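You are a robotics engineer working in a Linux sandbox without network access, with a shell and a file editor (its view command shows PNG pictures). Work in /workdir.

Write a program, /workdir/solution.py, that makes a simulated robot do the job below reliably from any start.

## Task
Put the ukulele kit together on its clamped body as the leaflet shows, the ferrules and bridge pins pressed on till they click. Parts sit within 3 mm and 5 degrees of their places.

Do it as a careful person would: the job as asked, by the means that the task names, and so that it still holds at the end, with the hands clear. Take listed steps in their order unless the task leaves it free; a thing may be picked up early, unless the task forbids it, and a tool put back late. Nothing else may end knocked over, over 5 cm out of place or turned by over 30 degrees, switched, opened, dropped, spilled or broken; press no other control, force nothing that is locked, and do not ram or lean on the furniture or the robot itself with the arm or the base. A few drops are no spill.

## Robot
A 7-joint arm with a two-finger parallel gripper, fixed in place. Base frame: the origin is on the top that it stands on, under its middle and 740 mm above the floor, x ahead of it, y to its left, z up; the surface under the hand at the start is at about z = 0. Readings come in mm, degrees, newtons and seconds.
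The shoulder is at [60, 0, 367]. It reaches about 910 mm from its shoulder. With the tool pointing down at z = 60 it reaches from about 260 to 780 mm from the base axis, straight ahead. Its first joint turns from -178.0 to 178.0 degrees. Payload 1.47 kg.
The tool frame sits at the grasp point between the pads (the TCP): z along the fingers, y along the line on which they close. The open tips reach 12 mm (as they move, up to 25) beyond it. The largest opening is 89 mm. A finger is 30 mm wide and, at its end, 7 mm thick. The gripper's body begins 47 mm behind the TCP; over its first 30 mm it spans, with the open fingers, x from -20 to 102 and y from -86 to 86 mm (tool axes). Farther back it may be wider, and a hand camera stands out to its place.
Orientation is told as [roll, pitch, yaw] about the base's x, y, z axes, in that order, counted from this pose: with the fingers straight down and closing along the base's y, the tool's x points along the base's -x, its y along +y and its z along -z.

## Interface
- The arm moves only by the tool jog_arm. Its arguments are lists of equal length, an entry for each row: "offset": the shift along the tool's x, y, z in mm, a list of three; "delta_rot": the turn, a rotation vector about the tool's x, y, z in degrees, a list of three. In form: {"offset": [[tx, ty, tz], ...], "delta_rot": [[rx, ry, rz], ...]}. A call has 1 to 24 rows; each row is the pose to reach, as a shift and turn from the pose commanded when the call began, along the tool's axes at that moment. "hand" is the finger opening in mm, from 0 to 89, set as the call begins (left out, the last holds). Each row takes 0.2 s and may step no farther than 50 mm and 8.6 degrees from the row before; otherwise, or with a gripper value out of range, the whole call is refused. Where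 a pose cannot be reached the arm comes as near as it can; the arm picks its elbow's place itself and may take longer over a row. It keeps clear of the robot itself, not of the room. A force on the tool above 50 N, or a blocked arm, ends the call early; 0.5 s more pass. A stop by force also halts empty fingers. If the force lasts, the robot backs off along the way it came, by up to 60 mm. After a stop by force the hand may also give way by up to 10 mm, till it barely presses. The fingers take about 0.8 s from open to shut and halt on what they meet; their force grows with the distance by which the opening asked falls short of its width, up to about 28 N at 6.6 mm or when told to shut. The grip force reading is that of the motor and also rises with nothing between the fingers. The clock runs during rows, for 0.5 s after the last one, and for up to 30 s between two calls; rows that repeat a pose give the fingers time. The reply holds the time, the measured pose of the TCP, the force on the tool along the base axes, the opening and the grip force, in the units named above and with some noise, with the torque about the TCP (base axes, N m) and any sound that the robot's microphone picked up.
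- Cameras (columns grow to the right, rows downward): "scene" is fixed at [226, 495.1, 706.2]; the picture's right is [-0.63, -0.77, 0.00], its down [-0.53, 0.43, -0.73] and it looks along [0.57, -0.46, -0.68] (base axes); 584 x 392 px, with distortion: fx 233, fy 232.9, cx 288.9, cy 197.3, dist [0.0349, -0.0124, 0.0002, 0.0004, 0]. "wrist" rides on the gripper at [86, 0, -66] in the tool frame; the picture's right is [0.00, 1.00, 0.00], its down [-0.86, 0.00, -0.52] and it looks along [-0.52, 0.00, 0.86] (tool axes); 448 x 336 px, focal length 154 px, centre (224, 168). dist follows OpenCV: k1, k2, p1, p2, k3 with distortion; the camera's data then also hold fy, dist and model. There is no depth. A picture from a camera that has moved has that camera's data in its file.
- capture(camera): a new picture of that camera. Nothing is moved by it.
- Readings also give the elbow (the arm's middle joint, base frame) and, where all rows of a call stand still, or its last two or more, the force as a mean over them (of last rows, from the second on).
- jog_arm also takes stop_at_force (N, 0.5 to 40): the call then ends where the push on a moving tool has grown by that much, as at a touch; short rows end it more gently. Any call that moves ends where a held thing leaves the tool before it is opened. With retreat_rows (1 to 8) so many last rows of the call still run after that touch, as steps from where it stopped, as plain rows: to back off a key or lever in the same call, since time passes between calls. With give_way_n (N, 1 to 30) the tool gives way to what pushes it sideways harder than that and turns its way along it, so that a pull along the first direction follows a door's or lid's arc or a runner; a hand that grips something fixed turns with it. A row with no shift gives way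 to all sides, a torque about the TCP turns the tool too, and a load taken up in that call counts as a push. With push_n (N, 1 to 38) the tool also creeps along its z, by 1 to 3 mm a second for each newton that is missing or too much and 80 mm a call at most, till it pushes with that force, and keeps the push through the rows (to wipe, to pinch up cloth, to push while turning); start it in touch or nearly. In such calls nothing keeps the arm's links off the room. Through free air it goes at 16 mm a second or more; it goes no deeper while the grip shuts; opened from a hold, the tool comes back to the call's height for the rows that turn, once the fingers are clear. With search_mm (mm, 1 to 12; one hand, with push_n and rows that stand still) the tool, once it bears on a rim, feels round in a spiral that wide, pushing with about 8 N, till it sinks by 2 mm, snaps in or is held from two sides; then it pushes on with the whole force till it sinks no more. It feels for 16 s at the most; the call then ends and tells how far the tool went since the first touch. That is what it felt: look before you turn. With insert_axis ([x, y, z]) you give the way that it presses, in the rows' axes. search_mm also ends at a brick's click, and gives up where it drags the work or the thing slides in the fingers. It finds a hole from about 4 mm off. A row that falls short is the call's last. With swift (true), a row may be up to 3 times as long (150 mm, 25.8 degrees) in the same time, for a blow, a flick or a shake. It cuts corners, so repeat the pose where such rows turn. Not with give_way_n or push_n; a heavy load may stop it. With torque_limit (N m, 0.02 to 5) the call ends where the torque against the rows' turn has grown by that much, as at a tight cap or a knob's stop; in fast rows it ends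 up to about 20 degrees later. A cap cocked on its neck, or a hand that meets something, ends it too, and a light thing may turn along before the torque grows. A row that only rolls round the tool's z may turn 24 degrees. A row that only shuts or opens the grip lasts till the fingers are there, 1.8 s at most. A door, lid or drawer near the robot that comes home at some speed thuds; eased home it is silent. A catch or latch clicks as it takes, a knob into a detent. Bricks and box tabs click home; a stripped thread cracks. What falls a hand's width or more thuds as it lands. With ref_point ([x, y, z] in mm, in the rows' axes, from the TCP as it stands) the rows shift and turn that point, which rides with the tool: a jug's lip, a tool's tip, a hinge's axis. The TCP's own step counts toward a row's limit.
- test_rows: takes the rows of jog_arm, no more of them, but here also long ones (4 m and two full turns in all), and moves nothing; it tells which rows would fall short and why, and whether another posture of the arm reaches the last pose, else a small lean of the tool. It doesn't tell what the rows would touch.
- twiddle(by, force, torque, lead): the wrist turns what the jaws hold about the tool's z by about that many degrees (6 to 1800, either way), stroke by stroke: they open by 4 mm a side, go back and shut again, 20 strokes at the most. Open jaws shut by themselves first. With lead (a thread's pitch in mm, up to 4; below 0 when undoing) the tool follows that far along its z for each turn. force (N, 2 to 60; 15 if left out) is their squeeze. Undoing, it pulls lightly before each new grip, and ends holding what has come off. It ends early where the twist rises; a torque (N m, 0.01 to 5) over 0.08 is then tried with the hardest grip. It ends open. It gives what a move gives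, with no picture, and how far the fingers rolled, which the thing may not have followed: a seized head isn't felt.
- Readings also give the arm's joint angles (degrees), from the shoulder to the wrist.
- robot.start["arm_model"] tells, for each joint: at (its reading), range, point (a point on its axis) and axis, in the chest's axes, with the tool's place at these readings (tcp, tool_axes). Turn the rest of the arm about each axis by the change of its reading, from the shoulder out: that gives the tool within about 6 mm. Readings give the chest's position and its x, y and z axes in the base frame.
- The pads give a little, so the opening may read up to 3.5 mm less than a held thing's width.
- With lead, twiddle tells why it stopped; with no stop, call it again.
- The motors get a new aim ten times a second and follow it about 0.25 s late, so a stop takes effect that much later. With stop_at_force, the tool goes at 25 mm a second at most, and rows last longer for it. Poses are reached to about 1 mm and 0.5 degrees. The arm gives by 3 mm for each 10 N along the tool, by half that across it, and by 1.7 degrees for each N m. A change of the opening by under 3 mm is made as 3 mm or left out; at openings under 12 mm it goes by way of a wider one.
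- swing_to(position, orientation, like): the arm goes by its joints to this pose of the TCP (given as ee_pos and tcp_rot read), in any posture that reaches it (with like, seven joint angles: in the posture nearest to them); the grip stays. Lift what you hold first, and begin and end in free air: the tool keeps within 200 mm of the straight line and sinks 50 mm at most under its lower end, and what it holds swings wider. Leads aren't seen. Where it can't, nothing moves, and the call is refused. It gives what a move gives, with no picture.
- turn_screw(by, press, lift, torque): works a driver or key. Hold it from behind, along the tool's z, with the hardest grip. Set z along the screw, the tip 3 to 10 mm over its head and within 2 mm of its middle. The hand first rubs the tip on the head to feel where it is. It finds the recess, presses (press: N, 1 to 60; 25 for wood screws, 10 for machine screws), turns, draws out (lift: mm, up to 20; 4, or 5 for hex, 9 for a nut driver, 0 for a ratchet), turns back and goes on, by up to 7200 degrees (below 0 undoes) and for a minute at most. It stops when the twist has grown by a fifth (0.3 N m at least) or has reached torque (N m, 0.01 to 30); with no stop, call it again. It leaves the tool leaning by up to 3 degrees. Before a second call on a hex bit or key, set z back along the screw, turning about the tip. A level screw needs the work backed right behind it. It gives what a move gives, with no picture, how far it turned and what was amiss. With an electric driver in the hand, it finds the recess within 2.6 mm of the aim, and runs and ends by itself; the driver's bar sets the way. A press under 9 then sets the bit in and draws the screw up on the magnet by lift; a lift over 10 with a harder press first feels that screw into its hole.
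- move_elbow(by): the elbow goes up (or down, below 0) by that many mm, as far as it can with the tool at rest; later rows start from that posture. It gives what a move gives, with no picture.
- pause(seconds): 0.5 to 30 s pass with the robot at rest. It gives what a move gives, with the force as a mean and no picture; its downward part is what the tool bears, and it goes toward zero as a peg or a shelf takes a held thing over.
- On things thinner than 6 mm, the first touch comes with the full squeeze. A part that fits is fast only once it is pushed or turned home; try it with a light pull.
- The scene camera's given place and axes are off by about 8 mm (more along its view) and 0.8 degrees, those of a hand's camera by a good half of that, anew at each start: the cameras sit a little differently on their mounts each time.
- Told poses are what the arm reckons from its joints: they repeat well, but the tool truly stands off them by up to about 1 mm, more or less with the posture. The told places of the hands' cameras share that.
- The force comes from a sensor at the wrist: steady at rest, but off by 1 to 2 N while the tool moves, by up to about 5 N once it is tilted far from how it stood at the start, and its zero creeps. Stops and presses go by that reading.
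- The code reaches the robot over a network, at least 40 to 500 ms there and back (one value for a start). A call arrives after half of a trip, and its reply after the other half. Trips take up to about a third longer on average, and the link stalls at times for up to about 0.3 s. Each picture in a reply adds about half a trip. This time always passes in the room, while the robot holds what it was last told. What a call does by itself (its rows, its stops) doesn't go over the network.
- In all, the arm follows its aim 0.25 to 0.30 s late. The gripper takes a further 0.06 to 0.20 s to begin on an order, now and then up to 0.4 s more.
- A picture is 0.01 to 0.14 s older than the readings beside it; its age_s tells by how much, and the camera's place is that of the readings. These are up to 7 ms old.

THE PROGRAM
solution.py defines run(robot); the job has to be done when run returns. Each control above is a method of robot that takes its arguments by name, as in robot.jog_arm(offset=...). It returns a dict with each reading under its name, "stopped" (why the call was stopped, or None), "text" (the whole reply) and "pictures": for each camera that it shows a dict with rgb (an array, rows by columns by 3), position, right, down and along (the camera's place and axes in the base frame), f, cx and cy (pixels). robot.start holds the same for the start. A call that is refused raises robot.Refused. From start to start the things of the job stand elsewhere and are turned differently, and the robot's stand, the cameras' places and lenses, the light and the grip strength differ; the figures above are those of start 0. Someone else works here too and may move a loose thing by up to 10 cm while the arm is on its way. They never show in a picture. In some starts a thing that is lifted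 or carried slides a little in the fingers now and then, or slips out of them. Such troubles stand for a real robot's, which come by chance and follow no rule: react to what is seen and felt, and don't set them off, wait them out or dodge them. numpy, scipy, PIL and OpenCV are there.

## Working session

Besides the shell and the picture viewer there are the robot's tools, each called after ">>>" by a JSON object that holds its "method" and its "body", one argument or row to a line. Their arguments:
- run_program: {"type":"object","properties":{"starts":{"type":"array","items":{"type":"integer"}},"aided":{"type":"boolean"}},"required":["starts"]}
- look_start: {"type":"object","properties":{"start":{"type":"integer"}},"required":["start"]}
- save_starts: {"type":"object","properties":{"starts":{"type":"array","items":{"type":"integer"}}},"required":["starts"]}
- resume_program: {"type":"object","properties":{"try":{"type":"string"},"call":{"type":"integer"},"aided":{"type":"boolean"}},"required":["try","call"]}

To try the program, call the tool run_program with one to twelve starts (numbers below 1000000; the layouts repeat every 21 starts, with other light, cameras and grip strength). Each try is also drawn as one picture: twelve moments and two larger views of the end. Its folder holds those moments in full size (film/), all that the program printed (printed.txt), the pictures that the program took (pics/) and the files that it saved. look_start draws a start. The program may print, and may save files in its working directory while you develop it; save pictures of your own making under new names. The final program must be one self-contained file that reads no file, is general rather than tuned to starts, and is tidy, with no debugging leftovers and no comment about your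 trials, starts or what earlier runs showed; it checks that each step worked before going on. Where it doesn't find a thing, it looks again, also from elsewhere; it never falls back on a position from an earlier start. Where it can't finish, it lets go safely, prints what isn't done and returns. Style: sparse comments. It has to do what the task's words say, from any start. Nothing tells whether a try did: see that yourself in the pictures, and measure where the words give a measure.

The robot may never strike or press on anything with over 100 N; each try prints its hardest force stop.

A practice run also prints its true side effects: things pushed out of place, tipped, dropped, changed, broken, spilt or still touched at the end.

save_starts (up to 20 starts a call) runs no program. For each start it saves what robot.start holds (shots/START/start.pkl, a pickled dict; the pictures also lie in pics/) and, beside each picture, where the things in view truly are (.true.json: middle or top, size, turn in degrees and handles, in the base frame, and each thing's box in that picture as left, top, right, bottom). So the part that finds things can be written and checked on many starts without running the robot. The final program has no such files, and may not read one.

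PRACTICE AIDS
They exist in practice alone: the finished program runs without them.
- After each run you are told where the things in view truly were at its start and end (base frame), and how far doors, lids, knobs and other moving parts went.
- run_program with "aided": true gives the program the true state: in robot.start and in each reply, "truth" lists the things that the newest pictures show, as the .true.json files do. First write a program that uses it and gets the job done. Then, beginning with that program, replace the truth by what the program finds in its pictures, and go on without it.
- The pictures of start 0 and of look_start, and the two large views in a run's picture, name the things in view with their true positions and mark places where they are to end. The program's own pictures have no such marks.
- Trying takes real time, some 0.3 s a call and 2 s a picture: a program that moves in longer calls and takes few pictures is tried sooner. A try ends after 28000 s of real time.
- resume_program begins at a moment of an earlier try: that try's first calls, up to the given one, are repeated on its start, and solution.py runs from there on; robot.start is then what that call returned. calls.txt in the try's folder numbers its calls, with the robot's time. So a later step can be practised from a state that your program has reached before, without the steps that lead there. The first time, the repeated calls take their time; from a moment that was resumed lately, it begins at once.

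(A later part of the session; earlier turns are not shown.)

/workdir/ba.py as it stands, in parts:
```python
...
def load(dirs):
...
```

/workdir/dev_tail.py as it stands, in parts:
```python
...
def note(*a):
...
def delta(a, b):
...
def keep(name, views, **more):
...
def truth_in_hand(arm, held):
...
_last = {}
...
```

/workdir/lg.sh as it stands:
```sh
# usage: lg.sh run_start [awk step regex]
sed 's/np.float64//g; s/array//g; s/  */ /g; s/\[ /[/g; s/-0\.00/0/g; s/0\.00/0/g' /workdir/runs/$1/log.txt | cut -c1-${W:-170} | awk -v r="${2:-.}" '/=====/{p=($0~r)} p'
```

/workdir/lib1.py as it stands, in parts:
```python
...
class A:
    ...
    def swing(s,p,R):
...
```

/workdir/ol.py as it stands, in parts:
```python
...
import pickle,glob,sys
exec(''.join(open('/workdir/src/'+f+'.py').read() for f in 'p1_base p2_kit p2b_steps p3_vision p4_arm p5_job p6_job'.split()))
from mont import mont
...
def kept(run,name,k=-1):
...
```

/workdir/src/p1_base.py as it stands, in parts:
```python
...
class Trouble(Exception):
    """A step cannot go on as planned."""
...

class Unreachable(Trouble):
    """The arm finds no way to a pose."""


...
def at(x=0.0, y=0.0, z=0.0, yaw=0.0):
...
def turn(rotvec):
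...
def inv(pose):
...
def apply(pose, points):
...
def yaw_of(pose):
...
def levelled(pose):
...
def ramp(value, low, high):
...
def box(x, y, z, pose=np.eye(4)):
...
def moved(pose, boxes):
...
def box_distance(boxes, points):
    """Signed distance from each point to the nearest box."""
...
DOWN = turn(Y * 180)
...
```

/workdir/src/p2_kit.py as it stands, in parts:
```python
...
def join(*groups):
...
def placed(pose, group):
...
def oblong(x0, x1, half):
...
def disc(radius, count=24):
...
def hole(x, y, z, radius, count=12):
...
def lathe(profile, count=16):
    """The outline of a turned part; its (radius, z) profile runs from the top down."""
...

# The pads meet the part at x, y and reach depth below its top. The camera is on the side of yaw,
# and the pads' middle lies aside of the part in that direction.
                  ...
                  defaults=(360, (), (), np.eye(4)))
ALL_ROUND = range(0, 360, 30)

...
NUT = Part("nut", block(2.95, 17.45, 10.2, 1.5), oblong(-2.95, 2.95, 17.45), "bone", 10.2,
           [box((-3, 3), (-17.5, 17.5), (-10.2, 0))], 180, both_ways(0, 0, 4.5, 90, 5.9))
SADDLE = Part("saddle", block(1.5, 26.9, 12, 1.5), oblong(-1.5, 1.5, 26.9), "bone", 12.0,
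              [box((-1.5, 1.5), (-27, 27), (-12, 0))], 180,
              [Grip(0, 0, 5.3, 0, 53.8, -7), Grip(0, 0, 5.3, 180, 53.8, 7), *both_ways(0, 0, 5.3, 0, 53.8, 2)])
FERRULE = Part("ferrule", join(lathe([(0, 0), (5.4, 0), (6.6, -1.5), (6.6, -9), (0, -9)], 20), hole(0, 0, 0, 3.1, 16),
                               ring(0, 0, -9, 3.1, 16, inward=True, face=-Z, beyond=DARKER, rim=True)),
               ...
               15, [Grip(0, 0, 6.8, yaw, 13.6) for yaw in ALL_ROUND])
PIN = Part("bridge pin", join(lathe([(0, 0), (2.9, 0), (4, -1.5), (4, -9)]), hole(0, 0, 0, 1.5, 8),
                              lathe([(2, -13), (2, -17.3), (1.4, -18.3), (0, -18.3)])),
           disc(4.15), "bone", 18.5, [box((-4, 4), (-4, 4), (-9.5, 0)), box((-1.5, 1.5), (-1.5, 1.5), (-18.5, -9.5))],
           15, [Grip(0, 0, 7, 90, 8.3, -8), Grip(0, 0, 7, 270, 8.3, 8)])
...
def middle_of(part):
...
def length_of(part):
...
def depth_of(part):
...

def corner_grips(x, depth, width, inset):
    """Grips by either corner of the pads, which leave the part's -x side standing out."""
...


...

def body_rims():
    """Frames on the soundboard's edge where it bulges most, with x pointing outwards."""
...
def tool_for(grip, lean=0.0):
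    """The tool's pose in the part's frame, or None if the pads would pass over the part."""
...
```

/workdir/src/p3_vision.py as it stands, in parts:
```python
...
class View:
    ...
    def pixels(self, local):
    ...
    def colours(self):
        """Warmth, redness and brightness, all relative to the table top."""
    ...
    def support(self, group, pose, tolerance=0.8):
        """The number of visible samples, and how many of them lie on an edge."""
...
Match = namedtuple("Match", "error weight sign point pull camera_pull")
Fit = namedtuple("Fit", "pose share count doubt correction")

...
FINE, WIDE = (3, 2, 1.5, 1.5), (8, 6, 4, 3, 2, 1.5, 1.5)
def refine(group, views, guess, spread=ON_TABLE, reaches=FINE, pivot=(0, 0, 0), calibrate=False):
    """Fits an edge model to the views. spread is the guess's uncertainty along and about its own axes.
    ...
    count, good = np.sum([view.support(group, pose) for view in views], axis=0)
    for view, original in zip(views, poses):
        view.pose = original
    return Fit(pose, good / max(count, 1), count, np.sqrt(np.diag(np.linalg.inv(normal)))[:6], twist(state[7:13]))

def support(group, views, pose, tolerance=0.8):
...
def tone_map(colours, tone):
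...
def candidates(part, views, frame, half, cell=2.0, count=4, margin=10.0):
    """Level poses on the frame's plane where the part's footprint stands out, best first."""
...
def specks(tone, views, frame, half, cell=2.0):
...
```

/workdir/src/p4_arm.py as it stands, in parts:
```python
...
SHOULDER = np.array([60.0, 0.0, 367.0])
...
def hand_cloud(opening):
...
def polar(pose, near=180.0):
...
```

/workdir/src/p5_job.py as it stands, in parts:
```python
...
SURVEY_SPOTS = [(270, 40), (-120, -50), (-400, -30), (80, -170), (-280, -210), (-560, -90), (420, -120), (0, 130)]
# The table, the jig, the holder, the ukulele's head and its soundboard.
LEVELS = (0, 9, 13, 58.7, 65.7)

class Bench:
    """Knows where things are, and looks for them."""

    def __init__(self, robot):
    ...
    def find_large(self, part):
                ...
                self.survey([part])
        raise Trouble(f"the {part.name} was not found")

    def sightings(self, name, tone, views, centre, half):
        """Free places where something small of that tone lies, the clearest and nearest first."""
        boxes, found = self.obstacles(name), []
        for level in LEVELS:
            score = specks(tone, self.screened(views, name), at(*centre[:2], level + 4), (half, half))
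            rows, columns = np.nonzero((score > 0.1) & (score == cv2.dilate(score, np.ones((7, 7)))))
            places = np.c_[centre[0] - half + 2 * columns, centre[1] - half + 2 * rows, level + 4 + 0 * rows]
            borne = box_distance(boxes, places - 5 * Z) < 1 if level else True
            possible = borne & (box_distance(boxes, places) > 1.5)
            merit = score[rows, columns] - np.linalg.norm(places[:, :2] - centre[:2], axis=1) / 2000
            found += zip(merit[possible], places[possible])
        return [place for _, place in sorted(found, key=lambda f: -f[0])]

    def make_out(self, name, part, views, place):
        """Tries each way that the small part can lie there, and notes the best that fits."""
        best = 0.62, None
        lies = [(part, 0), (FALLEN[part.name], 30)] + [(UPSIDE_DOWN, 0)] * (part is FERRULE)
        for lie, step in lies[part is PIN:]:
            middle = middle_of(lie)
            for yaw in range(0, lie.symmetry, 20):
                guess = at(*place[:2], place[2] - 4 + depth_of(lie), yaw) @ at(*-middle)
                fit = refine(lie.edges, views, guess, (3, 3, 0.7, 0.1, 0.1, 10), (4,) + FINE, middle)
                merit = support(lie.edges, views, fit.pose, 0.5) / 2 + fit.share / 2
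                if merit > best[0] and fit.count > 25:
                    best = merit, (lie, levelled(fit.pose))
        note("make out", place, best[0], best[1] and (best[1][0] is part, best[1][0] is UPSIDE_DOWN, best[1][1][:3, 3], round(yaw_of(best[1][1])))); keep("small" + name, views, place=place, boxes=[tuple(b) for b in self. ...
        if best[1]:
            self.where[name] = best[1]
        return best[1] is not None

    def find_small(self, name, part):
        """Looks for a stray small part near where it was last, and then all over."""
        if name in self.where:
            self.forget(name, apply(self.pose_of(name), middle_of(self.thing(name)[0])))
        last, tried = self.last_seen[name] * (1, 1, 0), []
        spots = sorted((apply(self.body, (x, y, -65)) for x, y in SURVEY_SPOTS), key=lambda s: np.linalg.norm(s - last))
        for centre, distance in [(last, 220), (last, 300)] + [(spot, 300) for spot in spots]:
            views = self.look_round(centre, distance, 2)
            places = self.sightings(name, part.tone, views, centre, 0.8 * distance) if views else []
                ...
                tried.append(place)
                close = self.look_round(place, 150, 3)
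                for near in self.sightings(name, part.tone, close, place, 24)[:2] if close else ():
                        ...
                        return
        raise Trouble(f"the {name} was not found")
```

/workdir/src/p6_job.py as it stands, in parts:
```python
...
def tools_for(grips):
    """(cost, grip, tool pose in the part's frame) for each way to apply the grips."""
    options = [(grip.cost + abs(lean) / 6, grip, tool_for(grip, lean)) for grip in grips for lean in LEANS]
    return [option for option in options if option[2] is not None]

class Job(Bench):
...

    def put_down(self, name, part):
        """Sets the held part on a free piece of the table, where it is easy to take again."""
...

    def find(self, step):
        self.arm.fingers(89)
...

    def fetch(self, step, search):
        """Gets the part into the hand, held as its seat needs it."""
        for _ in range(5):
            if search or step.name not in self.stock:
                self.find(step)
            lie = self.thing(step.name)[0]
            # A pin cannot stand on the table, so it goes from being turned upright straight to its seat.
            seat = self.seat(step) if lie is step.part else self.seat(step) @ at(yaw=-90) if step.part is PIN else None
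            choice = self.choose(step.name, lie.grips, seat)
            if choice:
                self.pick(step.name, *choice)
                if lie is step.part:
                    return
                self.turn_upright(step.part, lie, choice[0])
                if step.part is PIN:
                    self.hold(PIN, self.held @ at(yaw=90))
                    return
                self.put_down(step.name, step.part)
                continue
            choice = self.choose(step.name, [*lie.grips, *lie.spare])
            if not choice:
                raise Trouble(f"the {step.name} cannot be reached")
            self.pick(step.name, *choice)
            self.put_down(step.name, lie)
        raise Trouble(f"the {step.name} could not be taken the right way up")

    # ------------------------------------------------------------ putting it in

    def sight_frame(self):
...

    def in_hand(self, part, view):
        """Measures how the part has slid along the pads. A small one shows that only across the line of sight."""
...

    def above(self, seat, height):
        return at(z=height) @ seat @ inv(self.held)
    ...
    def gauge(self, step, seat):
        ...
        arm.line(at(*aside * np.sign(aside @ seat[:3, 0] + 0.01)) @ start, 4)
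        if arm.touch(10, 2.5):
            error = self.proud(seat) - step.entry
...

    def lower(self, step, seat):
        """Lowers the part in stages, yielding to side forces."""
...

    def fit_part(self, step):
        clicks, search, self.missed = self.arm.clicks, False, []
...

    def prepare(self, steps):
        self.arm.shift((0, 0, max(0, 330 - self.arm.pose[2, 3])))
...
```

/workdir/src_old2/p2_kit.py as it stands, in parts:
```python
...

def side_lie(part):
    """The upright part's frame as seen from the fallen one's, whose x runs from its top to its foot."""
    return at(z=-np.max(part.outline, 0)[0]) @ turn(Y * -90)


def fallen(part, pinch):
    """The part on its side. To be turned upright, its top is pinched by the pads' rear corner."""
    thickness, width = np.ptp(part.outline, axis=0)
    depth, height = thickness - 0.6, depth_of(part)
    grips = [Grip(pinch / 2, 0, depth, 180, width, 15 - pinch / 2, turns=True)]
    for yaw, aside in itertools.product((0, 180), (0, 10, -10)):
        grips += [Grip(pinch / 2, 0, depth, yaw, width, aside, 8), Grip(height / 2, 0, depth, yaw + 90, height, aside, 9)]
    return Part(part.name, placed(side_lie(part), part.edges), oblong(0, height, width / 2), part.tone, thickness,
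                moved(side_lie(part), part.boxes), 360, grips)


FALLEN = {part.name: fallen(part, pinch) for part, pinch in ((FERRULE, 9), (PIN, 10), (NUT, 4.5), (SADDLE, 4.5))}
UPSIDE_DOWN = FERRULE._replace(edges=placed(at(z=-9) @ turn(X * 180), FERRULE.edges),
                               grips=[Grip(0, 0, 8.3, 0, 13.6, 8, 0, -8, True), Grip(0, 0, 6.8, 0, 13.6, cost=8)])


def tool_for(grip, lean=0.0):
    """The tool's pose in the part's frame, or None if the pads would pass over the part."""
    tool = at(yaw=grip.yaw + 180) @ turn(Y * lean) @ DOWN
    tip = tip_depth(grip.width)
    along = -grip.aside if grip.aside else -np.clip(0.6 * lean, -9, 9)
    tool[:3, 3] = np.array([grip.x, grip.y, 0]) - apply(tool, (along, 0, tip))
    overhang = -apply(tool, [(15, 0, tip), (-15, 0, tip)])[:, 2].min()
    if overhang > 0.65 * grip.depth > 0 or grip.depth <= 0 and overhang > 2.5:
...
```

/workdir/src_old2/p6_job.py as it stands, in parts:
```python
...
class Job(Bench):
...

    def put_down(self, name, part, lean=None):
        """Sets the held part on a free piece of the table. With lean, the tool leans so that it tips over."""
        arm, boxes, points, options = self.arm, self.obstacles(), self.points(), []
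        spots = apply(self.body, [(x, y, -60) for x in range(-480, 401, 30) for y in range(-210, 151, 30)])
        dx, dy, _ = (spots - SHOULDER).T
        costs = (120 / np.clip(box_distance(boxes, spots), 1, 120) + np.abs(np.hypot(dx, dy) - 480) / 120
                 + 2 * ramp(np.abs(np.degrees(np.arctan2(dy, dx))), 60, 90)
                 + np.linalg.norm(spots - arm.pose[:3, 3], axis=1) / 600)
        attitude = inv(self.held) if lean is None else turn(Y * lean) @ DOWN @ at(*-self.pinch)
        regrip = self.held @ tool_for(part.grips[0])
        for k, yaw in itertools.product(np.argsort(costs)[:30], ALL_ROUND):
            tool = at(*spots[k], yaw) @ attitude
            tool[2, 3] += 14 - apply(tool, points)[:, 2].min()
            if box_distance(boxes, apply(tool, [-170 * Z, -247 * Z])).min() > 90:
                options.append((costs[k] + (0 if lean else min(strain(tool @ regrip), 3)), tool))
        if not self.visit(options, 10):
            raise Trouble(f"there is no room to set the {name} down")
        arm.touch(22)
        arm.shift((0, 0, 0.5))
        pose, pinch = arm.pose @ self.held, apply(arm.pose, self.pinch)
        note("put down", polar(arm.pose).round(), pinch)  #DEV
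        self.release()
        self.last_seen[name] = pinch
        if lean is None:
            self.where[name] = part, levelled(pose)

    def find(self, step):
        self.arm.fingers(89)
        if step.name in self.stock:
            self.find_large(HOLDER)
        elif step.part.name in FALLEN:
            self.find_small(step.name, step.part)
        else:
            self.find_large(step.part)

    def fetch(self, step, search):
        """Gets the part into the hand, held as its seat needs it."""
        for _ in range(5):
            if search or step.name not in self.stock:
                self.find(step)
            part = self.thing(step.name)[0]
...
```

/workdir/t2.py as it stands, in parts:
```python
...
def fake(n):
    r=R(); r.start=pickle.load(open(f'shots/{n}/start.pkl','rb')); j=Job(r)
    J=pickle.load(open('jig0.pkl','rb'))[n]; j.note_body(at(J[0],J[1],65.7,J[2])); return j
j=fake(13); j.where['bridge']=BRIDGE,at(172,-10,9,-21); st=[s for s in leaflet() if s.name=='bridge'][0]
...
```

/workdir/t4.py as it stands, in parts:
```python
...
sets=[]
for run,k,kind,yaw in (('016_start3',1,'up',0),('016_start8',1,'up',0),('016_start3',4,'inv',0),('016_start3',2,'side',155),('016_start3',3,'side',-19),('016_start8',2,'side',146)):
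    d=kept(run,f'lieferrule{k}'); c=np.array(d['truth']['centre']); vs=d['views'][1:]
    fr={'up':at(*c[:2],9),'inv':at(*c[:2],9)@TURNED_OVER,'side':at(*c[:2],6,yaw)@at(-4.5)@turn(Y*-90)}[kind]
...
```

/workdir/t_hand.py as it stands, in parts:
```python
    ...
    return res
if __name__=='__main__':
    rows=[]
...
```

View /workdir/v/a.png

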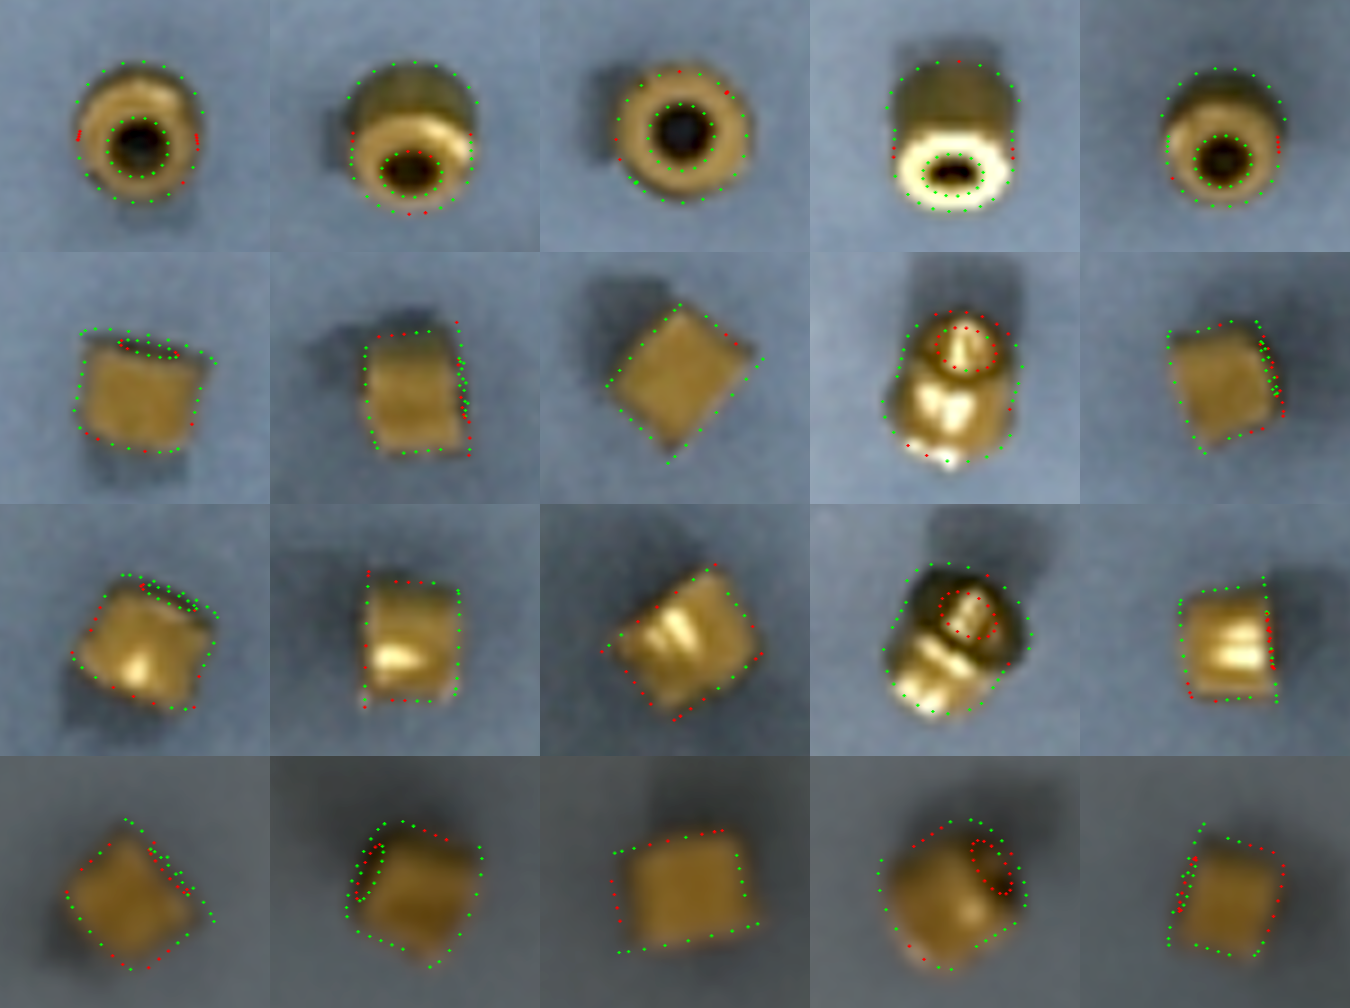

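```bash
cd /workdir; for r in 018_start2 018_start6 018_start4 018_start13; do W=200 sh lg.sh $r 'ferrule' | grep closed | cut -d' ' -f2 | tr '\n' ' '; done; echo; W=130 sh lg.sh 018_start2 'ferrule 2|pin 2|nut|saddle' | grep -v straighten | head -120
```

```text
13.3 13.7 13.3 13.3 13.3 13.6 13.3 13.3 12.9 12.9 12.9 13.5 13.4 12.5 12.8 13.4 
===== ferrule 2 253.2
choose 0.01 (0, 0, 6.8, 60, 13.6, 0, 0, 0, False) 165 [-22.00 314.00 44.00 80 0 0] [67.00 527.00 89.00 83.00 0 0]
source 0.94 291 [0.09 0.18 -0.09 0 0 0.01] [364.70 -92.43 13.15]
item 0.84 92 0.76 [0.01 0.08 0 0.01 -0.01 0]
at [0.22 -0.25 0.29 -0.10 0.10 0] [0.60 -0.50 0.30]
closed 13.7 28.5 [0.40 -0.50 0.10]
in hand 0.77 31 [0.14 -0.03 0 0 0.09 0]
in hand 0.68 31 [-0.10 -0.05 0 -0.01 0.08 0.01]
socket 0.87 222 [0.09 0.13 0.17] [0.38 -0.85 0.45 0.06 0.01 -0.15]
gauge 0.89 [0.70 -1.10 0.50]
settled (0, 0) [0.10 0.08 0.30 -0.12 0.13 -0.21]
down [0.30 0.19 10.30 -0.12 0.13 -0.21] [0.20 -0.20 0]
down [-0.26 0.01 2.20 0.28 0.02 0.30] [0.10 -0.20 -0.40]
down [-0.36 0.01 0.50 0.28 0.02 0.30] [0.10 0.10 0.20]
 push 1.2 0.1 [0.20 0.20] [0 -0.20 2.60] 9.2
 push 2.4 0.2 [0.20 0.10] [-0.50 0.20 4.00] 9.2
 push 3.6 0.3 [0.10 0.20] [0.10 -0.70 5.70] 9.2
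 push 4.8 0.4 [0 0.20] [-0.30 -0.80 9.00] 9.2
 push 6.0 0.4 [0 0.10] [-0.30 -0.30 10.10] 9.2
 push 7.2 0.5 [0 -0.10] [-0.40 0.60 11.10] 9.2
 push 8.4 0.5 [0 -0.20] [-0.60 -0.10 13.00] 9.2
 push 9.6 0.5 [-0.10 -0.30] [0 -0.90 14.60] 9.2
 push 11.6 0.6 [-0.20 -0.60] [0 0.70 17.00] 9.6
 !! 339.4 ['heard: snap'] 9.6 [263.3, 484.3, 93.1]
 push 13.6 1.2 [-0.30 -0.70] [-0.50 0.10 19.10] 9.6
press 30 9.2 -0.2
===== nut 616.5
choose 0.44 (0, 0, 4.5, 90, 5.9, 0, 0, 0, False) 0 [-12.00 370 47.00 296.00 0 0] [61.00 454.00 100 119.00 0 0]
source 1.0 418 [-0.34 0 -0.48 0 0 -0.02] [364.55 -92.56 13.11]
item 1.0 71 1.0 [-0.07 0.14 -0.01 0 0 -0.36]
at [-0.14 -0.26 -0.33 -0.20 -0.20 -0.37] [0.50 -0.50 0]
closed 6.0 27.6 [0.70 -0.60 -0.20]
in hand 0.93 14 [-0.25 -0.01 0 -0.01 -0.12 0]
in hand 1.0 13 [-0.08 0.01 0 0 0.04 0.01]
socket 0.91 411 [0.11 0.20 0.21] [-0.21 -0.82 -0.36 0.06 0.08 0.05]
gauge 0.53 [0.70 -0.60 0.30]
settled (0, 0) [0.06 0.10 -0.40 -0.04 -0.09 0.01]
down [0.16 -0.10 -0.60 -0.04 -0.09 0.01] [0.40 0.30 0.40]
 push 1.2 0.1 [0 0.10] [-0.10 -0.60 2.60] 0.0
 push 2.4 0.1 [0 0.10] [-0.20 0.40 4.10] 0.0
 push 3.27 0.1 [0 -0.10] [-0.50 1.20 5.50] 0.0
 push 3.87 0.2 [0 0] [0.60 0.80 7.40] 0.0
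press 6 0.0 -0.22
in place nut 0.95 64 [-0.22 0.04 0.02 0 -0.01 0.26] 0
===== bridge pin 2 921.2
choose 0.01 (0, 0, 7, 90, 8.3, -8, 0, 0, False) 225 [-26.00 274.00 44.00 175.00 0 0] [9.00 222.00 106.00 171.00 0 0]
source 1.0 213 [1.01 -0.87 0.64 0 0 -0.07] [365.18 -92.91 13.04]
item 0.85 55 0.73 [-0.06 0.13 0 0 0 0]
at [0.31 -0.43 0.35 -0.10 0 -0.03] [1.00 -0.70 -0.30]
closed 8.1 28.0 [1.00 -0.70 -0.40]
in hand 0.88 24 [-0.18 -0.09 0 -0.02 0 0.02]
in hand 0.88 24 [-0.20 0.10 0 -0.05 -0.19 0.05]
socket 0.96 237 [0.05 0.19 0.29] [0.07 0.75 0.27 0.02 0 0.08]
gauge 0.47 [1.40 -0.20 -0.40]
settled (0, 0) [0.11 -0.09 -0.60 -0.11 0.20 -0.20]
down [-0.09 0.05 7.81 -0.01 0.20 -0.20] [0.30 -0.20 1.10]
 push 1.2 0.3 [0 0] [-0.90 -0.40 2.80] 8.1
 push 2.4 0.8 [-0.20 -0.10] [-0.10 -0.70 4.10] 8.1
 push 3.27 1.1 [-0.20 -0.10] [-0.50 -0.90 5.30] 8.1
 push 3.87 1.7 [-0.10 -0.10] [-1.50 -1.00 7.90] 8.1
 push 1.2 0.7 [0 0.10] [-0.30 -0.10 -0.10] 8.1
 push 2.4 1.1 [0 0] [-2.30 -0.30 6.70] 8.1
 push 3.6 1.6 [-0.10 0.10] [-2.20 -0.80 8.40] 8.1
 push 4.8 1.7 [-0.30 0] [-1.10 -1.20 8.40] 8.1
 push 6.0 2.2 [-0.40 -0.20] [0 1.00 9.50] 8.1
 push 7.2 4.6 [-0.40 0] [1.10 1.60 5.80] 8.1
 !! 976.9 ['heard: snap'] 8.1 [279.8, 34.1, 103.0]
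 push 8.4 6.3 [-0.40 0.10] [0.40 -0.70 6.10] 8.1
===== saddle 1136.1
choose 2.99 (0, 0, 5.3, 180, 53.8, 7, 0, 0, False) 0 [-10 398.00 45.00 24.00 0 0] [14.00 227.00 101.00 256.00 0 0]
source 1.0 375 [0.26 0.67 0.21 0 0 0.13] [364.87 -92.40 13.46]
item 1.0 102 1.0 [-0.21 -0.04 0 0 0 0.31]
at [-0.13 0.03 -0.52 0.10 0.10 0.03] [1.10 0 -0.30]
closed 54.0 27.6 [1.20 -0.30 -0.10]
in hand 0.95 75 [0.24 0.06 0 -0.03 -0.89 0.02]
socket 0.98 51 [0.46 0.22 0.51] [-0.30 0.28 0 0.01 0 -0.08]
gauge 0.1 [0.70 -0.50 0.30]
settled (0, 0) [0.06 -0.03 0.20 -0.17 0.11 -0.07]
down [0.15 0.09 0.67 0.22 -0.49 -0.07] [0.20 -0.20 0.60]
 push 1.2 0.2 [0.30 0.20] [-0.20 -0.40 3.40] 0.0
 push 2.28 0.3 [0.50 0] [0.40 0.10 5.40] 0.0
 push 2.88 0.4 [0.30 -0.20] [0.30 0.20 5.40] 0.0
 push 3.48 0.6 [0.50 0.40] [0.50 0.10 7.50] 0.0
press 6 0.0 -0.09
in place saddle 1.0 34 [-0.44 0.50 -0.02 0 0 -0.25] 0
```

```bash
cd /workdir; cat > ed.py <<'E'
def sub(f, a, b):
    f='/workdir/src/'+f+'.py'; s=open(f).read(); assert s.count(a)==1, (f, s.count(a), a); open(f,'w').write(s.replace(a,b))
def cut(f, a, b, new):
    f='/workdir/src/'+f+'.py'; s=open(f).read(); assert s.count(a)==1,(f,a,s.count(a)); i=s.index(a); j=s.index(b,i+1) if b else len(s); open(f,'w').write(s[:i]+new+s[j:])
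E
python3 - <<'E'
from ed import *
sub('p1_base','''class Unreachable(Trouble):''','''class Missing(Trouble):
    """A search has found nothing."""


class Unreachable(Trouble):''')
cut('p2_kit','# The pads meet the part at x, y','ALL_ROUND','''# The pads meet the part at x, y and reach depth below its top. The camera is on the side of yaw, and the
# pads' middle lies aside of the part in that direction. A lean tips the camera up; with two leans, the
# part is taken at the first and let go at the second, so that it tips over.
Grip = namedtuple("Grip", "x y depth yaw width aside cost leans", defaults=(0, 0, None))
# outline is the footprint for the coarse search and lies_at the height of the origin in the kit.
# The part is the same again after a turn of symmetry. Spare grips only serve to move it to a better place.
Part = namedtuple("Part", "name edges outline tone lies_at boxes symmetry grips spare swing",
                  defaults=(360, (), (), None))
# A fallen part swings upright about its pivot between the pads, while its contact point bears on the
# soundboard's edge, or that far below it. With a lean, the hand starts out leaning over the body.
Swing = namedtuple("Swing", "pivot contact below lean", defaults=(0, 0))
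''')
cut('p2_kit','FERRULE = Part(','PIN = Part','''FERRULE_SHELL = join(lathe([(0, 0), (5.3, 0), (5.95, -1.2), (5.95, -7.5)], 20), lathe([(6.8, -8), (6.8, -9), (0, -9)], 20))
FERRULE = Part("ferrule", join(FERRULE_SHELL, hole(0, 0, 0, 3, 16)), disc(6.3), "brass", 9.0,
               [box((-6.2, 6.2), (-6.2, 6.2), (-9, 0))], 15, [Grip(0, 0, 6.8, yaw, 13.2) for yaw in ALL_ROUND])
''')
cut('p2_kit','def corner_grips','def body_rims','''def side_lie(part):
    """The upright part's frame as seen from the fallen one's, whose x runs from its top to its foot."""
    return at(z=-np.max(part.outline, 0)[0]) @ turn(Y * -90)


def fallen(part, grips, swing=None):
    thickness, width = np.ptp(part.outline, axis=0)
    depth, height, spare = grips[0].depth, depth_of(part), []
    for yaw, aside in itertools.product((0, 180), (0, 10, -10)):
        spare += [Grip(part.boxes[0].half[2], 0, depth, yaw, width, aside),
                  Grip(height / 2, 0, depth, yaw + 90, height, aside, 1)]
    return Part(part.name, placed(side_lie(part), part.edges), oblong(0, height, width / 2), part.tone, thickness,
                moved(side_lie(part), part.boxes), 360, grips, spare, swing)


FALLEN = {lie.name: lie for lie in (
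    fallen(FERRULE._replace(edges=FERRULE_SHELL),
           [Grip(4.5, 0, 11.8, 180, 13.2, -3, 0, (-16, 34)), Grip(4.5, 0, 11.8, 0, 13.2, 5, 1, (20, -30))]),
    fallen(PIN, [Grip(3.25, 0, 7.3, 180, 8.3, 11.75)], Swing((3, 0, -4.15), (15, 0, 1.8), 4.5, 30)),
    fallen(NUT, [Grip(8, 0, 5.3, 0, 34.9, 12.75), Grip(8, 0, 5.3, 180, 34.9, -12.75)],
           Swing((10.2, 0, -2.95), (-7, 0, -2.95))),
    fallen(SADDLE, [Grip(9.5, 0, 2.5, 0, 53.8, 12.5), Grip(9.5, 0, 2.5, 180, 53.8, -12.5)],
           Swing((11.5, 0, -1.5), (-8.3, 0, -1.5))))}
UPSIDE_DOWN = FERRULE._replace(edges=join(placed(at(z=-9) @ turn(X * 180), FERRULE_SHELL), hole(0, 0, 0, 3, 16)),
                               grips=[Grip(0, 0, 8.3, 0, 13.2, -6, 0, (-28, 38))], spare=FERRULE.grips[:1])


''')
sub('p3_vision','Fit = namedtuple("Fit", "pose share count doubt correction")','Fit = namedtuple("Fit", "pose share close count doubt correction")')
sub('p3_vision','''    for view, original in zip(views, poses):''','''    close = support(group, views, pose, 0.4)
    for view, original in zip(views, poses):''')
sub('p3_vision','''Fit(pose, good / max(count, 1), count,''','''Fit(pose, good / max(count, 1), close, count,''')

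cut('p5_job','# The table, the jig, the holder','\n\nclass Bench','')
cut('p5_job','    def sightings','    def find_small','''    def sightings(self, name, tone, views, centre, half):
        """Free places where something small of that tone lies, the clearest and nearest first."""
        boxes, found, levels = self.obstacles(name), [], [0]
        for top in sorted(b.pose[2, 3] + b.half[2] for b in boxes if min(b.half[:2]) > 14):
            if levels[-1] + 2.5 < top < 78:
                levels.append(top)
        for level in levels:
            score = specks(tone, self.screened(views, name), at(*centre[:2], level + 4), (half, half))
            rows, columns = np.nonzero((score > 0.1) & (score == cv2.dilate(score, np.ones((7, 7)))))
            places = np.c_[centre[0] - half + 2 * columns, centre[1] - half + 2 * rows, level + 4 + 0 * rows]
            borne = box_distance(boxes, places - 5 * Z) < 1 if level else True
            possible = borne & (box_distance(boxes, places) > 1.2)
            merit = score[rows, columns] - np.linalg.norm(places[:, :2] - centre[:2], axis=1) / 2000
            found += zip(merit[possible], places[possible])
        return [place for _, place in sorted(found, key=lambda f: -f[0])]

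    def make_out(self, name, part, views, place):
        """Tries each way that the small part can lie there, and notes the best that fits."""
        best = 0.55, None
        for lie in [part] * (part is not PIN) + [FALLEN[part.name]] + [UPSIDE_DOWN] * (part is FERRULE):
            middle, frame = middle_of(lie), at(*place[:2], place[2] - 4 + depth_of(lie))
            if length_of(part) > 30:
                lower = at(z=-depth_of(lie) / 2)
                start = inv(lower) @ candidates(lie, views, lower @ frame, (40, 40), 1, 1, 5)[0][1]
                guesses = [start @ at(*middle, yaw) @ at(*-middle) for yaw in (0, -6, 6)]
            else:
                guesses = [frame @ at(yaw=yaw) @ at(*-middle) for yaw in range(0, lie.symmetry, 20)]
            for guess in guesses:
                fit = refine(lie.edges, views, guess, (3, 3, 0.7, 0.1, 0.1, 10), (4,) + FINE, middle)
                merit = (fit.share + fit.close) / 2
                if merit > best[0] and sum(view.support(lie.edges, fit.pose, 1.5)[1] > 10 for view in views) > 1:
                    best = merit, (lie, levelled(fit.pose))
        note("make out", place, best[0], best[1] and (best[1][0] is part, best[1][0] is UPSIDE_DOWN, best[1][1][:3, 3], round(yaw_of(best[1][1]))), truth_near(place)); keep("small" + name, views, place=place, boxes=[tuple(b) for b in self.obstacles(name)], truth=truth_near(place))  #DEV
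        if best[1]:
            self.where[name] = best[1]
        return best[1] is not None

''')
sub('p5_job','raise Trouble(f"the {name} was not found")','raise Missing(f"the {name} was not found")')
sub('p5_job','raise Trouble(f"the {part.name} was not found")','raise Missing(f"the {part.name} was not found")')
sub('p5_job','self.look_round(place, 150, 3)','self.look_round(place, 140, 3)')
sub('p5_job','+ [(spot, 300) for spot in spots]:','+ [(spot, 300) for spot in spots]:\n            if DEV.get("short") and centre is not last: break  #DEV')

sub('p6_job','''for grip in grips for lean in LEANS]''','''for grip in grips
               for lean in (grip.leans[:1] if grip.leans else LEANS)]''')
cut('p6_job','    def put_down','    def find(self','''    def put_down(self, name, part, lean=None):
        """Sets the held part on a free piece of the table. With a lean it is let go tilted, and tips over."""
        arm, boxes, points, options = self.arm, self.obstacles(), self.points(), []
        spots = apply(self.body, [(x, y, -60) for x in range(-480, 401, 30) for y in range(-180, 151, 30)])
        dx, dy, _ = (spots - SHOULDER).T
        costs = (120 / np.clip(box_distance(boxes, spots), 1, 120) + np.abs(np.hypot(dx, dy) - 480) / 120
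                 + 2 * ramp(np.abs(np.degrees(np.arctan2(dy, dx))), 50, 80)
                 + np.linalg.norm(spots - arm.pose[:3, 3], axis=1) / 600)
        attitude = inv(self.held) if lean is None else turn(Y * lean) @ DOWN @ at(*-self.pinch)
        regrips = [self.held @ tool_for(grip) for grip in part.grips[:2] if lean is None]
        for k, yaw in itertools.product(np.argsort(costs)[:30], ALL_ROUND):
            tool = at(*spots[k], yaw) @ attitude
            tool[2, 3] += 14 - apply(tool, points)[:, 2].min()
            if box_distance(boxes, apply(tool, [-170 * Z, -247 * Z])).min() > 90:
                options.append((costs[k] + sum(min(strain(tool @ regrip), 2) for regrip in regrips), tool))
        if not self.visit(options, 10):
            raise Trouble(f"there is no room to set the {name} down")
        arm.shift((0, 0, -6), 3, stop_at_force=4)
        arm.touch(18)
        arm.shift((0, 0, 0.5))
        pose = arm.pose @ self.held
        note("put down", polar(arm.pose).round(), pose[:3, 3])  #DEV
        self.last_seen[name] = apply(pose, middle_of(part))
        self.release()

    def swing_upright(self, part, swing):
        """Bears the held part against the edge of the clamped body, so that it turns between the pads."""
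        arm, pivot = self.arm, self.held @ at(*swing.pivot)
        outward = -np.sign(swing.contact[0])
        path = [at(yaw=90 - 90 * outward) @ at(*-apply(turn(Y * angle), swing.contact) - swing.below * Z)
                @ turn(Y * np.interp(angle, (60, 90), (swing.lean, 0))) @ inv(pivot)
                for angle in np.arange(swing.lean, 90.1, 2.5)]
        clear = at(2.5 * (swing.below > 0))
        hover = at(z=swing.below + 8) @ clear @ path[0]
        others, points = self.obstacles("body"), self.points()
        rims = [rim for rim in (self.body @ rim for rim in body_rims())
                if all(strain(rim @ pose) < np.inf and clearance(others, points, rim @ pose) > 5 for pose in path[::12])]
        if not self.visit([(0, rim @ hover) for rim in rims], 3):
            raise Trouble(f"there is no room to turn the {part.name} upright")
        rim = arm.aim @ inv(hover)
        arm.settle(rim @ hover, hop=5)
        arm.nudge(rim @ clear @ path[0], 2)
        keep("fold0" + part.name, [arm.look()], held=self.held, rim=rim); note("fold", polar(arm.pose).round(), truth_in_hand(arm, self.held)); free = arm.force  #DEV
        arm.jog(straight(arm.aim, rim @ path[0], 0.8))
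        for k in range(0, len(path), 6):  #DEV
            arm.jog([rim @ pose for pose in path[k:k + 6]]); note("   ", k, (inv(rim) @ (arm.pose - arm.aim))[:3, 3], (arm.force - free) @ rim[:3, :3], arm.width)  #DEV
        if 0:  #DEV
          arm.jog([rim @ pose for pose in path])
        arm.shift(-(0.5 if swing.below else 1.5) * rim[:3, 0], 0.3)
        note("    end", (inv(rim) @ (arm.pose - rim @ path[-1]))[:3, 3], (arm.force - free) @ rim[:3, :3])  #DEV
        self.hold(part, pivot @ turn(Y * 90) @ at(*-np.array(swing.pivot)) @ side_lie(part))
        self.pinch = pivot[:3, 3]
        arm.shift(7 * rim[:3, 0], 2)
        arm.shift((0, 0, 35), 9)
        keep("fold1" + part.name, [arm.look()], held=self.held, rim=rim, pinch=self.pinch, truth=truth_in_hand(arm, self.held)); note("folded", truth_in_hand(arm, self.held))  #DEV

    def face_seat(self, step):
        """Reckons a round part's yaw in the hand so that the hand has room and ease at its seat."""
        boxes, hand, options = self.obstacles(), hand_cloud(self.arm.width + 8), []
        for yaw in range(0, 360, 15):
            tool = at(z=3) @ self.seat(step) @ inv(self.held @ at(yaw=yaw))
            options.append((strain(tool) + 3 * ramp(clearance(boxes, hand, tool), 2.5, 0), yaw))
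        self.hold(step.part, self.held @ at(yaw=min(options)[1]))

''')
cut('p6_job','    def fetch','    # ------------------------------------------------------------ putting it in','''    def fetch(self, step, search):
        """Gets the part into the hand, held as its seat needs it."""
        name, part = step.name, step.part
        for _ in range(6):
            if search or name not in self.stock:
                self.find(step)
            lie = self.thing(name)[0]
            choice = self.choose(name, lie.grips, self.seat(step) if lie is part else None)
            grip, tool = choice or self.choose(name, [*lie.grips, *lie.spare]) or (None, None)
            if grip is None:
                raise Trouble(f"the {name} cannot be reached")
            self.pick(name, grip, tool)
            if not choice:
                self.put_down(name, lie)
            elif lie is part:
                return
            elif grip.leans:
                self.put_down(name, lie, grip.leans[1])
            else:
                self.swing_upright(part, lie.swing)
                if part is PIN:
                    self.in_hand(part, self.arm.look(), swung=True)
                    self.face_seat(step)
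                    return
                self.put_down(name, part)
        raise Trouble(f"the {name} could not be taken the right way up")

''')
cut('p6_job','    def in_hand','    def above','''    def in_hand(self, part, view, swung=False):
        """Measures how the part has slid along the pads. A small one shows that only across the line of sight."""
        frame, length = self.sight_frame(), length_of(part)
        group, start, view.blockers = placed(inv(frame) @ self.held, part.edges), view.tool @ frame, view.hand
        spread = ((0.8, 0.3, 0.02, 0.3, 4 if swung else 0.7, 0.3) if length < 60 else
                  (0.5, 0.5, 0.5, 0.6, 0.7, 0.6) if length < 150 else (0.6, 0.5, 0.6, 0.7, 1.5, 0.7))
        fit = refine(group, [view], start, spread)
        if fit.share < 0.8 or swung:
            slides = itertools.product(np.arange(-5, 5.1, 1 if length < 150 else 1.25),
                                       (0,) if length < 60 else np.arange(-5, 5.1, 2.5),
                                       np.arange(-10, 10.1, 2 if length > 150 else 5) if length > 60 or swung else (0,))
            guesses = [(np.linalg.norm([x, z, swing / 4]), start @ at(x, 0, z) @ turn(Y * swing)) for x, z, swing in slides]
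            guesses.sort(key=lambda g: g[0] / 100 - support(group, [view], g[1], 1.1))
            for _, guess in guesses[:3]:
                other = refine(group, [view], guess, spread)
                if other.share > max(fit.share + 0.08, 0.6):
                    fit = other
        note("in hand", fit.share, fit.count, delta(start, fit.pose)); keep(part.name + "_hand", [view], before=self.held, pinch=self.pinch)  #DEV
        if fit.share > 0.45:
            self.hold(part, frame @ inv(start) @ fit.pose @ inv(frame) @ self.held)

''')
cut('p6_job','        if arm.touch(10, 2.5):','    def lower','''        if not arm.touch(11, 2.5):
            raise Trouble(f"the {step.name} is not held as it should be")
        error = self.proud(seat) - step.entry
        note("gauge", error, arm.force)  #DEV
        sight = self.sight_frame()[:3, 2]
        way = sight / (arm.pose[2, :3] @ sight) if abs(error) > 0.9 else arm.pose[2, :3]
        self.hold(step.part, at(*-error * way) @ self.held)
        arm.shift((0, 0, 6), 3)

''')
cut('p6_job','    def fit_part','    def prepare','''    def secure(self, step, clicks):
        """Presses the seated part home and checks it."""
        if not (step.clicks and self.arm.clicks > clicks):
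            self.press(step, clicks)
        if not step.clicks:
            self.arm.wait()
            if not (self.in_place(step, [self.arm.look()]) or self.inspect(step)):
                raise Trouble(f"the {step.name} is not in its place")

    def near_seat(self, step):
        middle = middle_of(step.part)
        place = apply(self.pose_of(step.name), middle) if step.name in self.where else self.last_seen.get(step.name)
        return place is not None and np.linalg.norm(place - apply(self.seat(step), middle)) < 50

    def take_out(self, step):
        choice = self.choose(step.name, step.part.grips)
        if choice:
            self.pick(step.name, *choice)
            self.arm.shift((0, 0, step.entry), 3)
            self.put_down(step.name, step.part)

    def fit_part(self, step):
        """Fits one part. After a mishap it looks where the part is now, and goes on from there."""
        clicks, troubles, presses, self.missed = self.arm.clicks, [], 0, []
        while len(troubles) < ATTEMPTS and sum(isinstance(trouble, Missing) for trouble in troubles) < 2:
            try:
                seated = bool(troubles) and self.near_seat(step) and self.inspect(step)
                if seated and presses == 2:
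                    self.take_out(step)
                if not seated or presses == 2:
                    presses = 0
                    self.fetch(step, search=bool(troubles) and isinstance(troubles[-1], Moved))
                    self.insert(step)
                presses += 1
                return self.secure(step, clicks)
            except Trouble as trouble:
                note("TROUBLE", trouble); print(step.name, "-", trouble)  #DEV
                troubles.append(trouble)
                self.free_hand(step)
        raise troubles[-1]

''')
E
cat >> dev_tail.py <<'E'
def truth_near(p):
    t = _last.get("truth") or []
    return [(x["name"], x["centre"], x.get("yaw"), x.get("tilt")) for x in t if np.linalg.norm(np.array(x.get("centre", (0, 0, 0))) - p) < 32 and x["name"][:4] in ("bras", "brid", "bone")]
E
cat >> ol.py <<'E'

def truth_near(p): return None
DEV={}
E
cat > t3.py <<'E'
from ol import *
class R: pass
def fake(n):
    r=R(); r.start=pickle.load(open(f'shots/{n}/start.pkl','rb')); j=Job(r)
    J=pickle.load(open('jig0.pkl','rb'))[n]; j.note_body(at(J[0],J[1],65.7,J[2])); return j
if __name__=='__main__':
  j=fake(3)
  for run,n,p in (('019_start3','smallsaddle',SADDLE),('019_start3','smallbridgepin1',PIN),('019_start8','smallbridgepin2',PIN)):
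    d=kept(run,n,0); j.make_out('x',p,d['views'],d['place'])
  for run,n,p in [('016_start3',f'lieferrule{k}',FERRULE) for k in (1,2,3,4)]+[('016_start8',f'lieferrule{k}',FERRULE) for k in (1,2)]+[('016_start3','lienut',NUT),('016_start3','liesaddle',SADDLE)]:
    d=kept(run,n); print(d['truth']['centre'],d['truth']['tilt'],end=' '); j.make_out('x',p,d['views'][1:4] if len(d['views'])>2 else d['views'],np.r_[d['truth']['centre'][:2],4]+(1,1,0))
  print('false ones')
  for f in sorted(glob.glob('runs/019_start3/k*_smallbridgepin1.pkl'))[1:14]:
    k=sorted(glob.glob('runs/019_start3/k*_smallbridgepin1.pkl')).index(f); d=kept('019_start3','smallbridgepin1',k); j.make_out('x',PIN,d['views'],d['place'])
  for n,l in [*FALLEN.items(),('inv',UPSIDE_DOWN)]: print(n,[len(tools_for([g])) for g in l.grips])
E
time python3 t3.py | cut -c1-140
```

```text
make out [ 182.63 -365.78    4.  ] 0.6481481481481481 (False, False, array([ 191.02, -343.37,    4.96]), 176) None
make out [ 124.93 -343.71    4.  ] 0.5520833333333334 (False, False, array([ 120.01, -344.06,    9.47]), 4) None
make out [166.89 564.26   4.  ] 0.7358490566037736 (False, False, array([172.99, 567.27,   8.9 ]), -143) None
[50.0, -370.0, 5.0] 0 make out [  51. -369.    4.] 0.6666666666666666 (True, False, array([  49.61, -369.8 ,    8.64]), 13) None
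[165.0, -370.0, 6.0] 90 make out [ 166. -369.    4.] 0.7134146341463414 (False, False, array([ 161.13, -368.11,    9.73]), -24) None
[324.0, -412.0, 6.0] 90 make out [ 325. -411.    4.] 0.5609756097560976 (False, False, array([ 320.11, -410.61,   10.85]), -18) None
[265.0, 679.0, 5.0] 180 make out [266. 680.   4.] 0.8352272727272727 (False, True, array([264.5 , 679.96,   9.02]), -47) None
[241.0, -260.0, 5.0] 0 make out [ 242. -259.    4.] 0.7748091603053435 (True, False, array([ 241.1 , -259.99,    9.12]), 17) None
[366.0, -304.0, 6.0] 90 make out [ 367. -303.    4.] 0.725609756097561 (False, False, array([ 369.83, -305.61,   11.24]), 145) None
[237.0, -324.0, 3.0] 90 make out [ 238. -323.    4.] 0.55 None None
[359.0, -378.0, 6.0] 0 make out [ 360. -377.    4.] 0.8523622047244095 (True, False, array([ 358.92, -378.61,   11.93]), 141) None
false ones
make out [ 199.6 -118.2   13. ] 0.55 None None
make out [ 250.33 -229.61    4.  ] 0.55 None None
make out [  16.45 -499.73    4.  ] 0.55 None None
make out [137.91 464.2   13.  ] 0.6180555555555556 (False, False, array([129.86, 457.37,  16.47]), 21) None
make out [159.91 456.2   17.  ] 0.6111111111111112 (False, False, array([153.87, 449.92,  21.76]), 45) None
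make out [137.91 464.2   13.  ] 0.6329113924050633 (False, False, array([149.34, 461.67,  16.44]), 178) None
make out [119.91 450.2   13.  ] 0.5576923076923077 (False, False, array([117.92, 440.5 ,  16.69]), 70) None
make out [139.91 464.2   13.  ] 0.5989010989010989 (False, False, array([149.56, 461.1 ,  16.95]), 180) None
make out [159.91 456.2   17.  ] 0.55 None None
make out [121.82 424.34  13.  ] 0.6081081081081081 (False, False, array([118.71, 433.78,  16.32]), -62) None
make out [123.82 424.34  17.  ] 0.55 None None
make out [321.82 442.34   4.  ] 0.8200000000000001 (False, False, array([331.22, 448.15,   8.86]), -155) None
make out [368.12 120.46   4.  ] 0.55 None None
ferrule [1, 1]
bridge pin [6]
nut [5, 5]
saddle [5, 5]
inv [1]
real	0m20.088s
user	0m20.037s
sys	0m0.139s
```

```bash
cd /workdir; cat > t4.py <<'E'
from ol import *
rows=[]
def crops(vs,c,tone,w=44):
    ims=[]
    for v in vs[:3]:
        uv=v.pixels(apply(inv(v.pose),np.array(c,float))); x,y=int(uv[0])-w//2,int(uv[1])-w*3//8
        h=w*3//4; x=np.clip(x,0,448-w); y=np.clip(y,0,336-h)
        t=tone_map(v.colours(),tone)
        ims.append(cv2.resize(v.rgb[y:y+h,x:x+w,::-1].astype(np.uint8),(220,165),interpolation=cv2.INTER_CUBIC))
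        ims.append(cv2.resize(np.dstack([(t[y:y+h,x:x+w]*255).astype(np.uint8)]*3),(220,165),interpolation=cv2.INTER_CUBIC))
    return np.hstack(ims)
for run,n,k in (('019_start3','smallbridgepin1',0),('019_start8','smallbridgepin2',0),('019_start3','smallbridgepin1',12),('019_start3','smallbridgepin1',4)):
    d=kept(run,n,k); rows.append(crops(d['views'],d['place'],'bone'))
d=kept('016_start3','lienut'); rows.append(crops(d['views'][1:],d['truth']['centre'],'bone',60))
for r,k in (('016_start3',3),('016_start8',2)):
    d=kept(r,f'lieferrule{k}'); rows.append(crops(d['views'][2:5],d['truth']['centre'],'brass'))
cv2.imwrite('v/a.png',np.vstack(rows))
E
python3 t4.py
```

```text
(no output)
```

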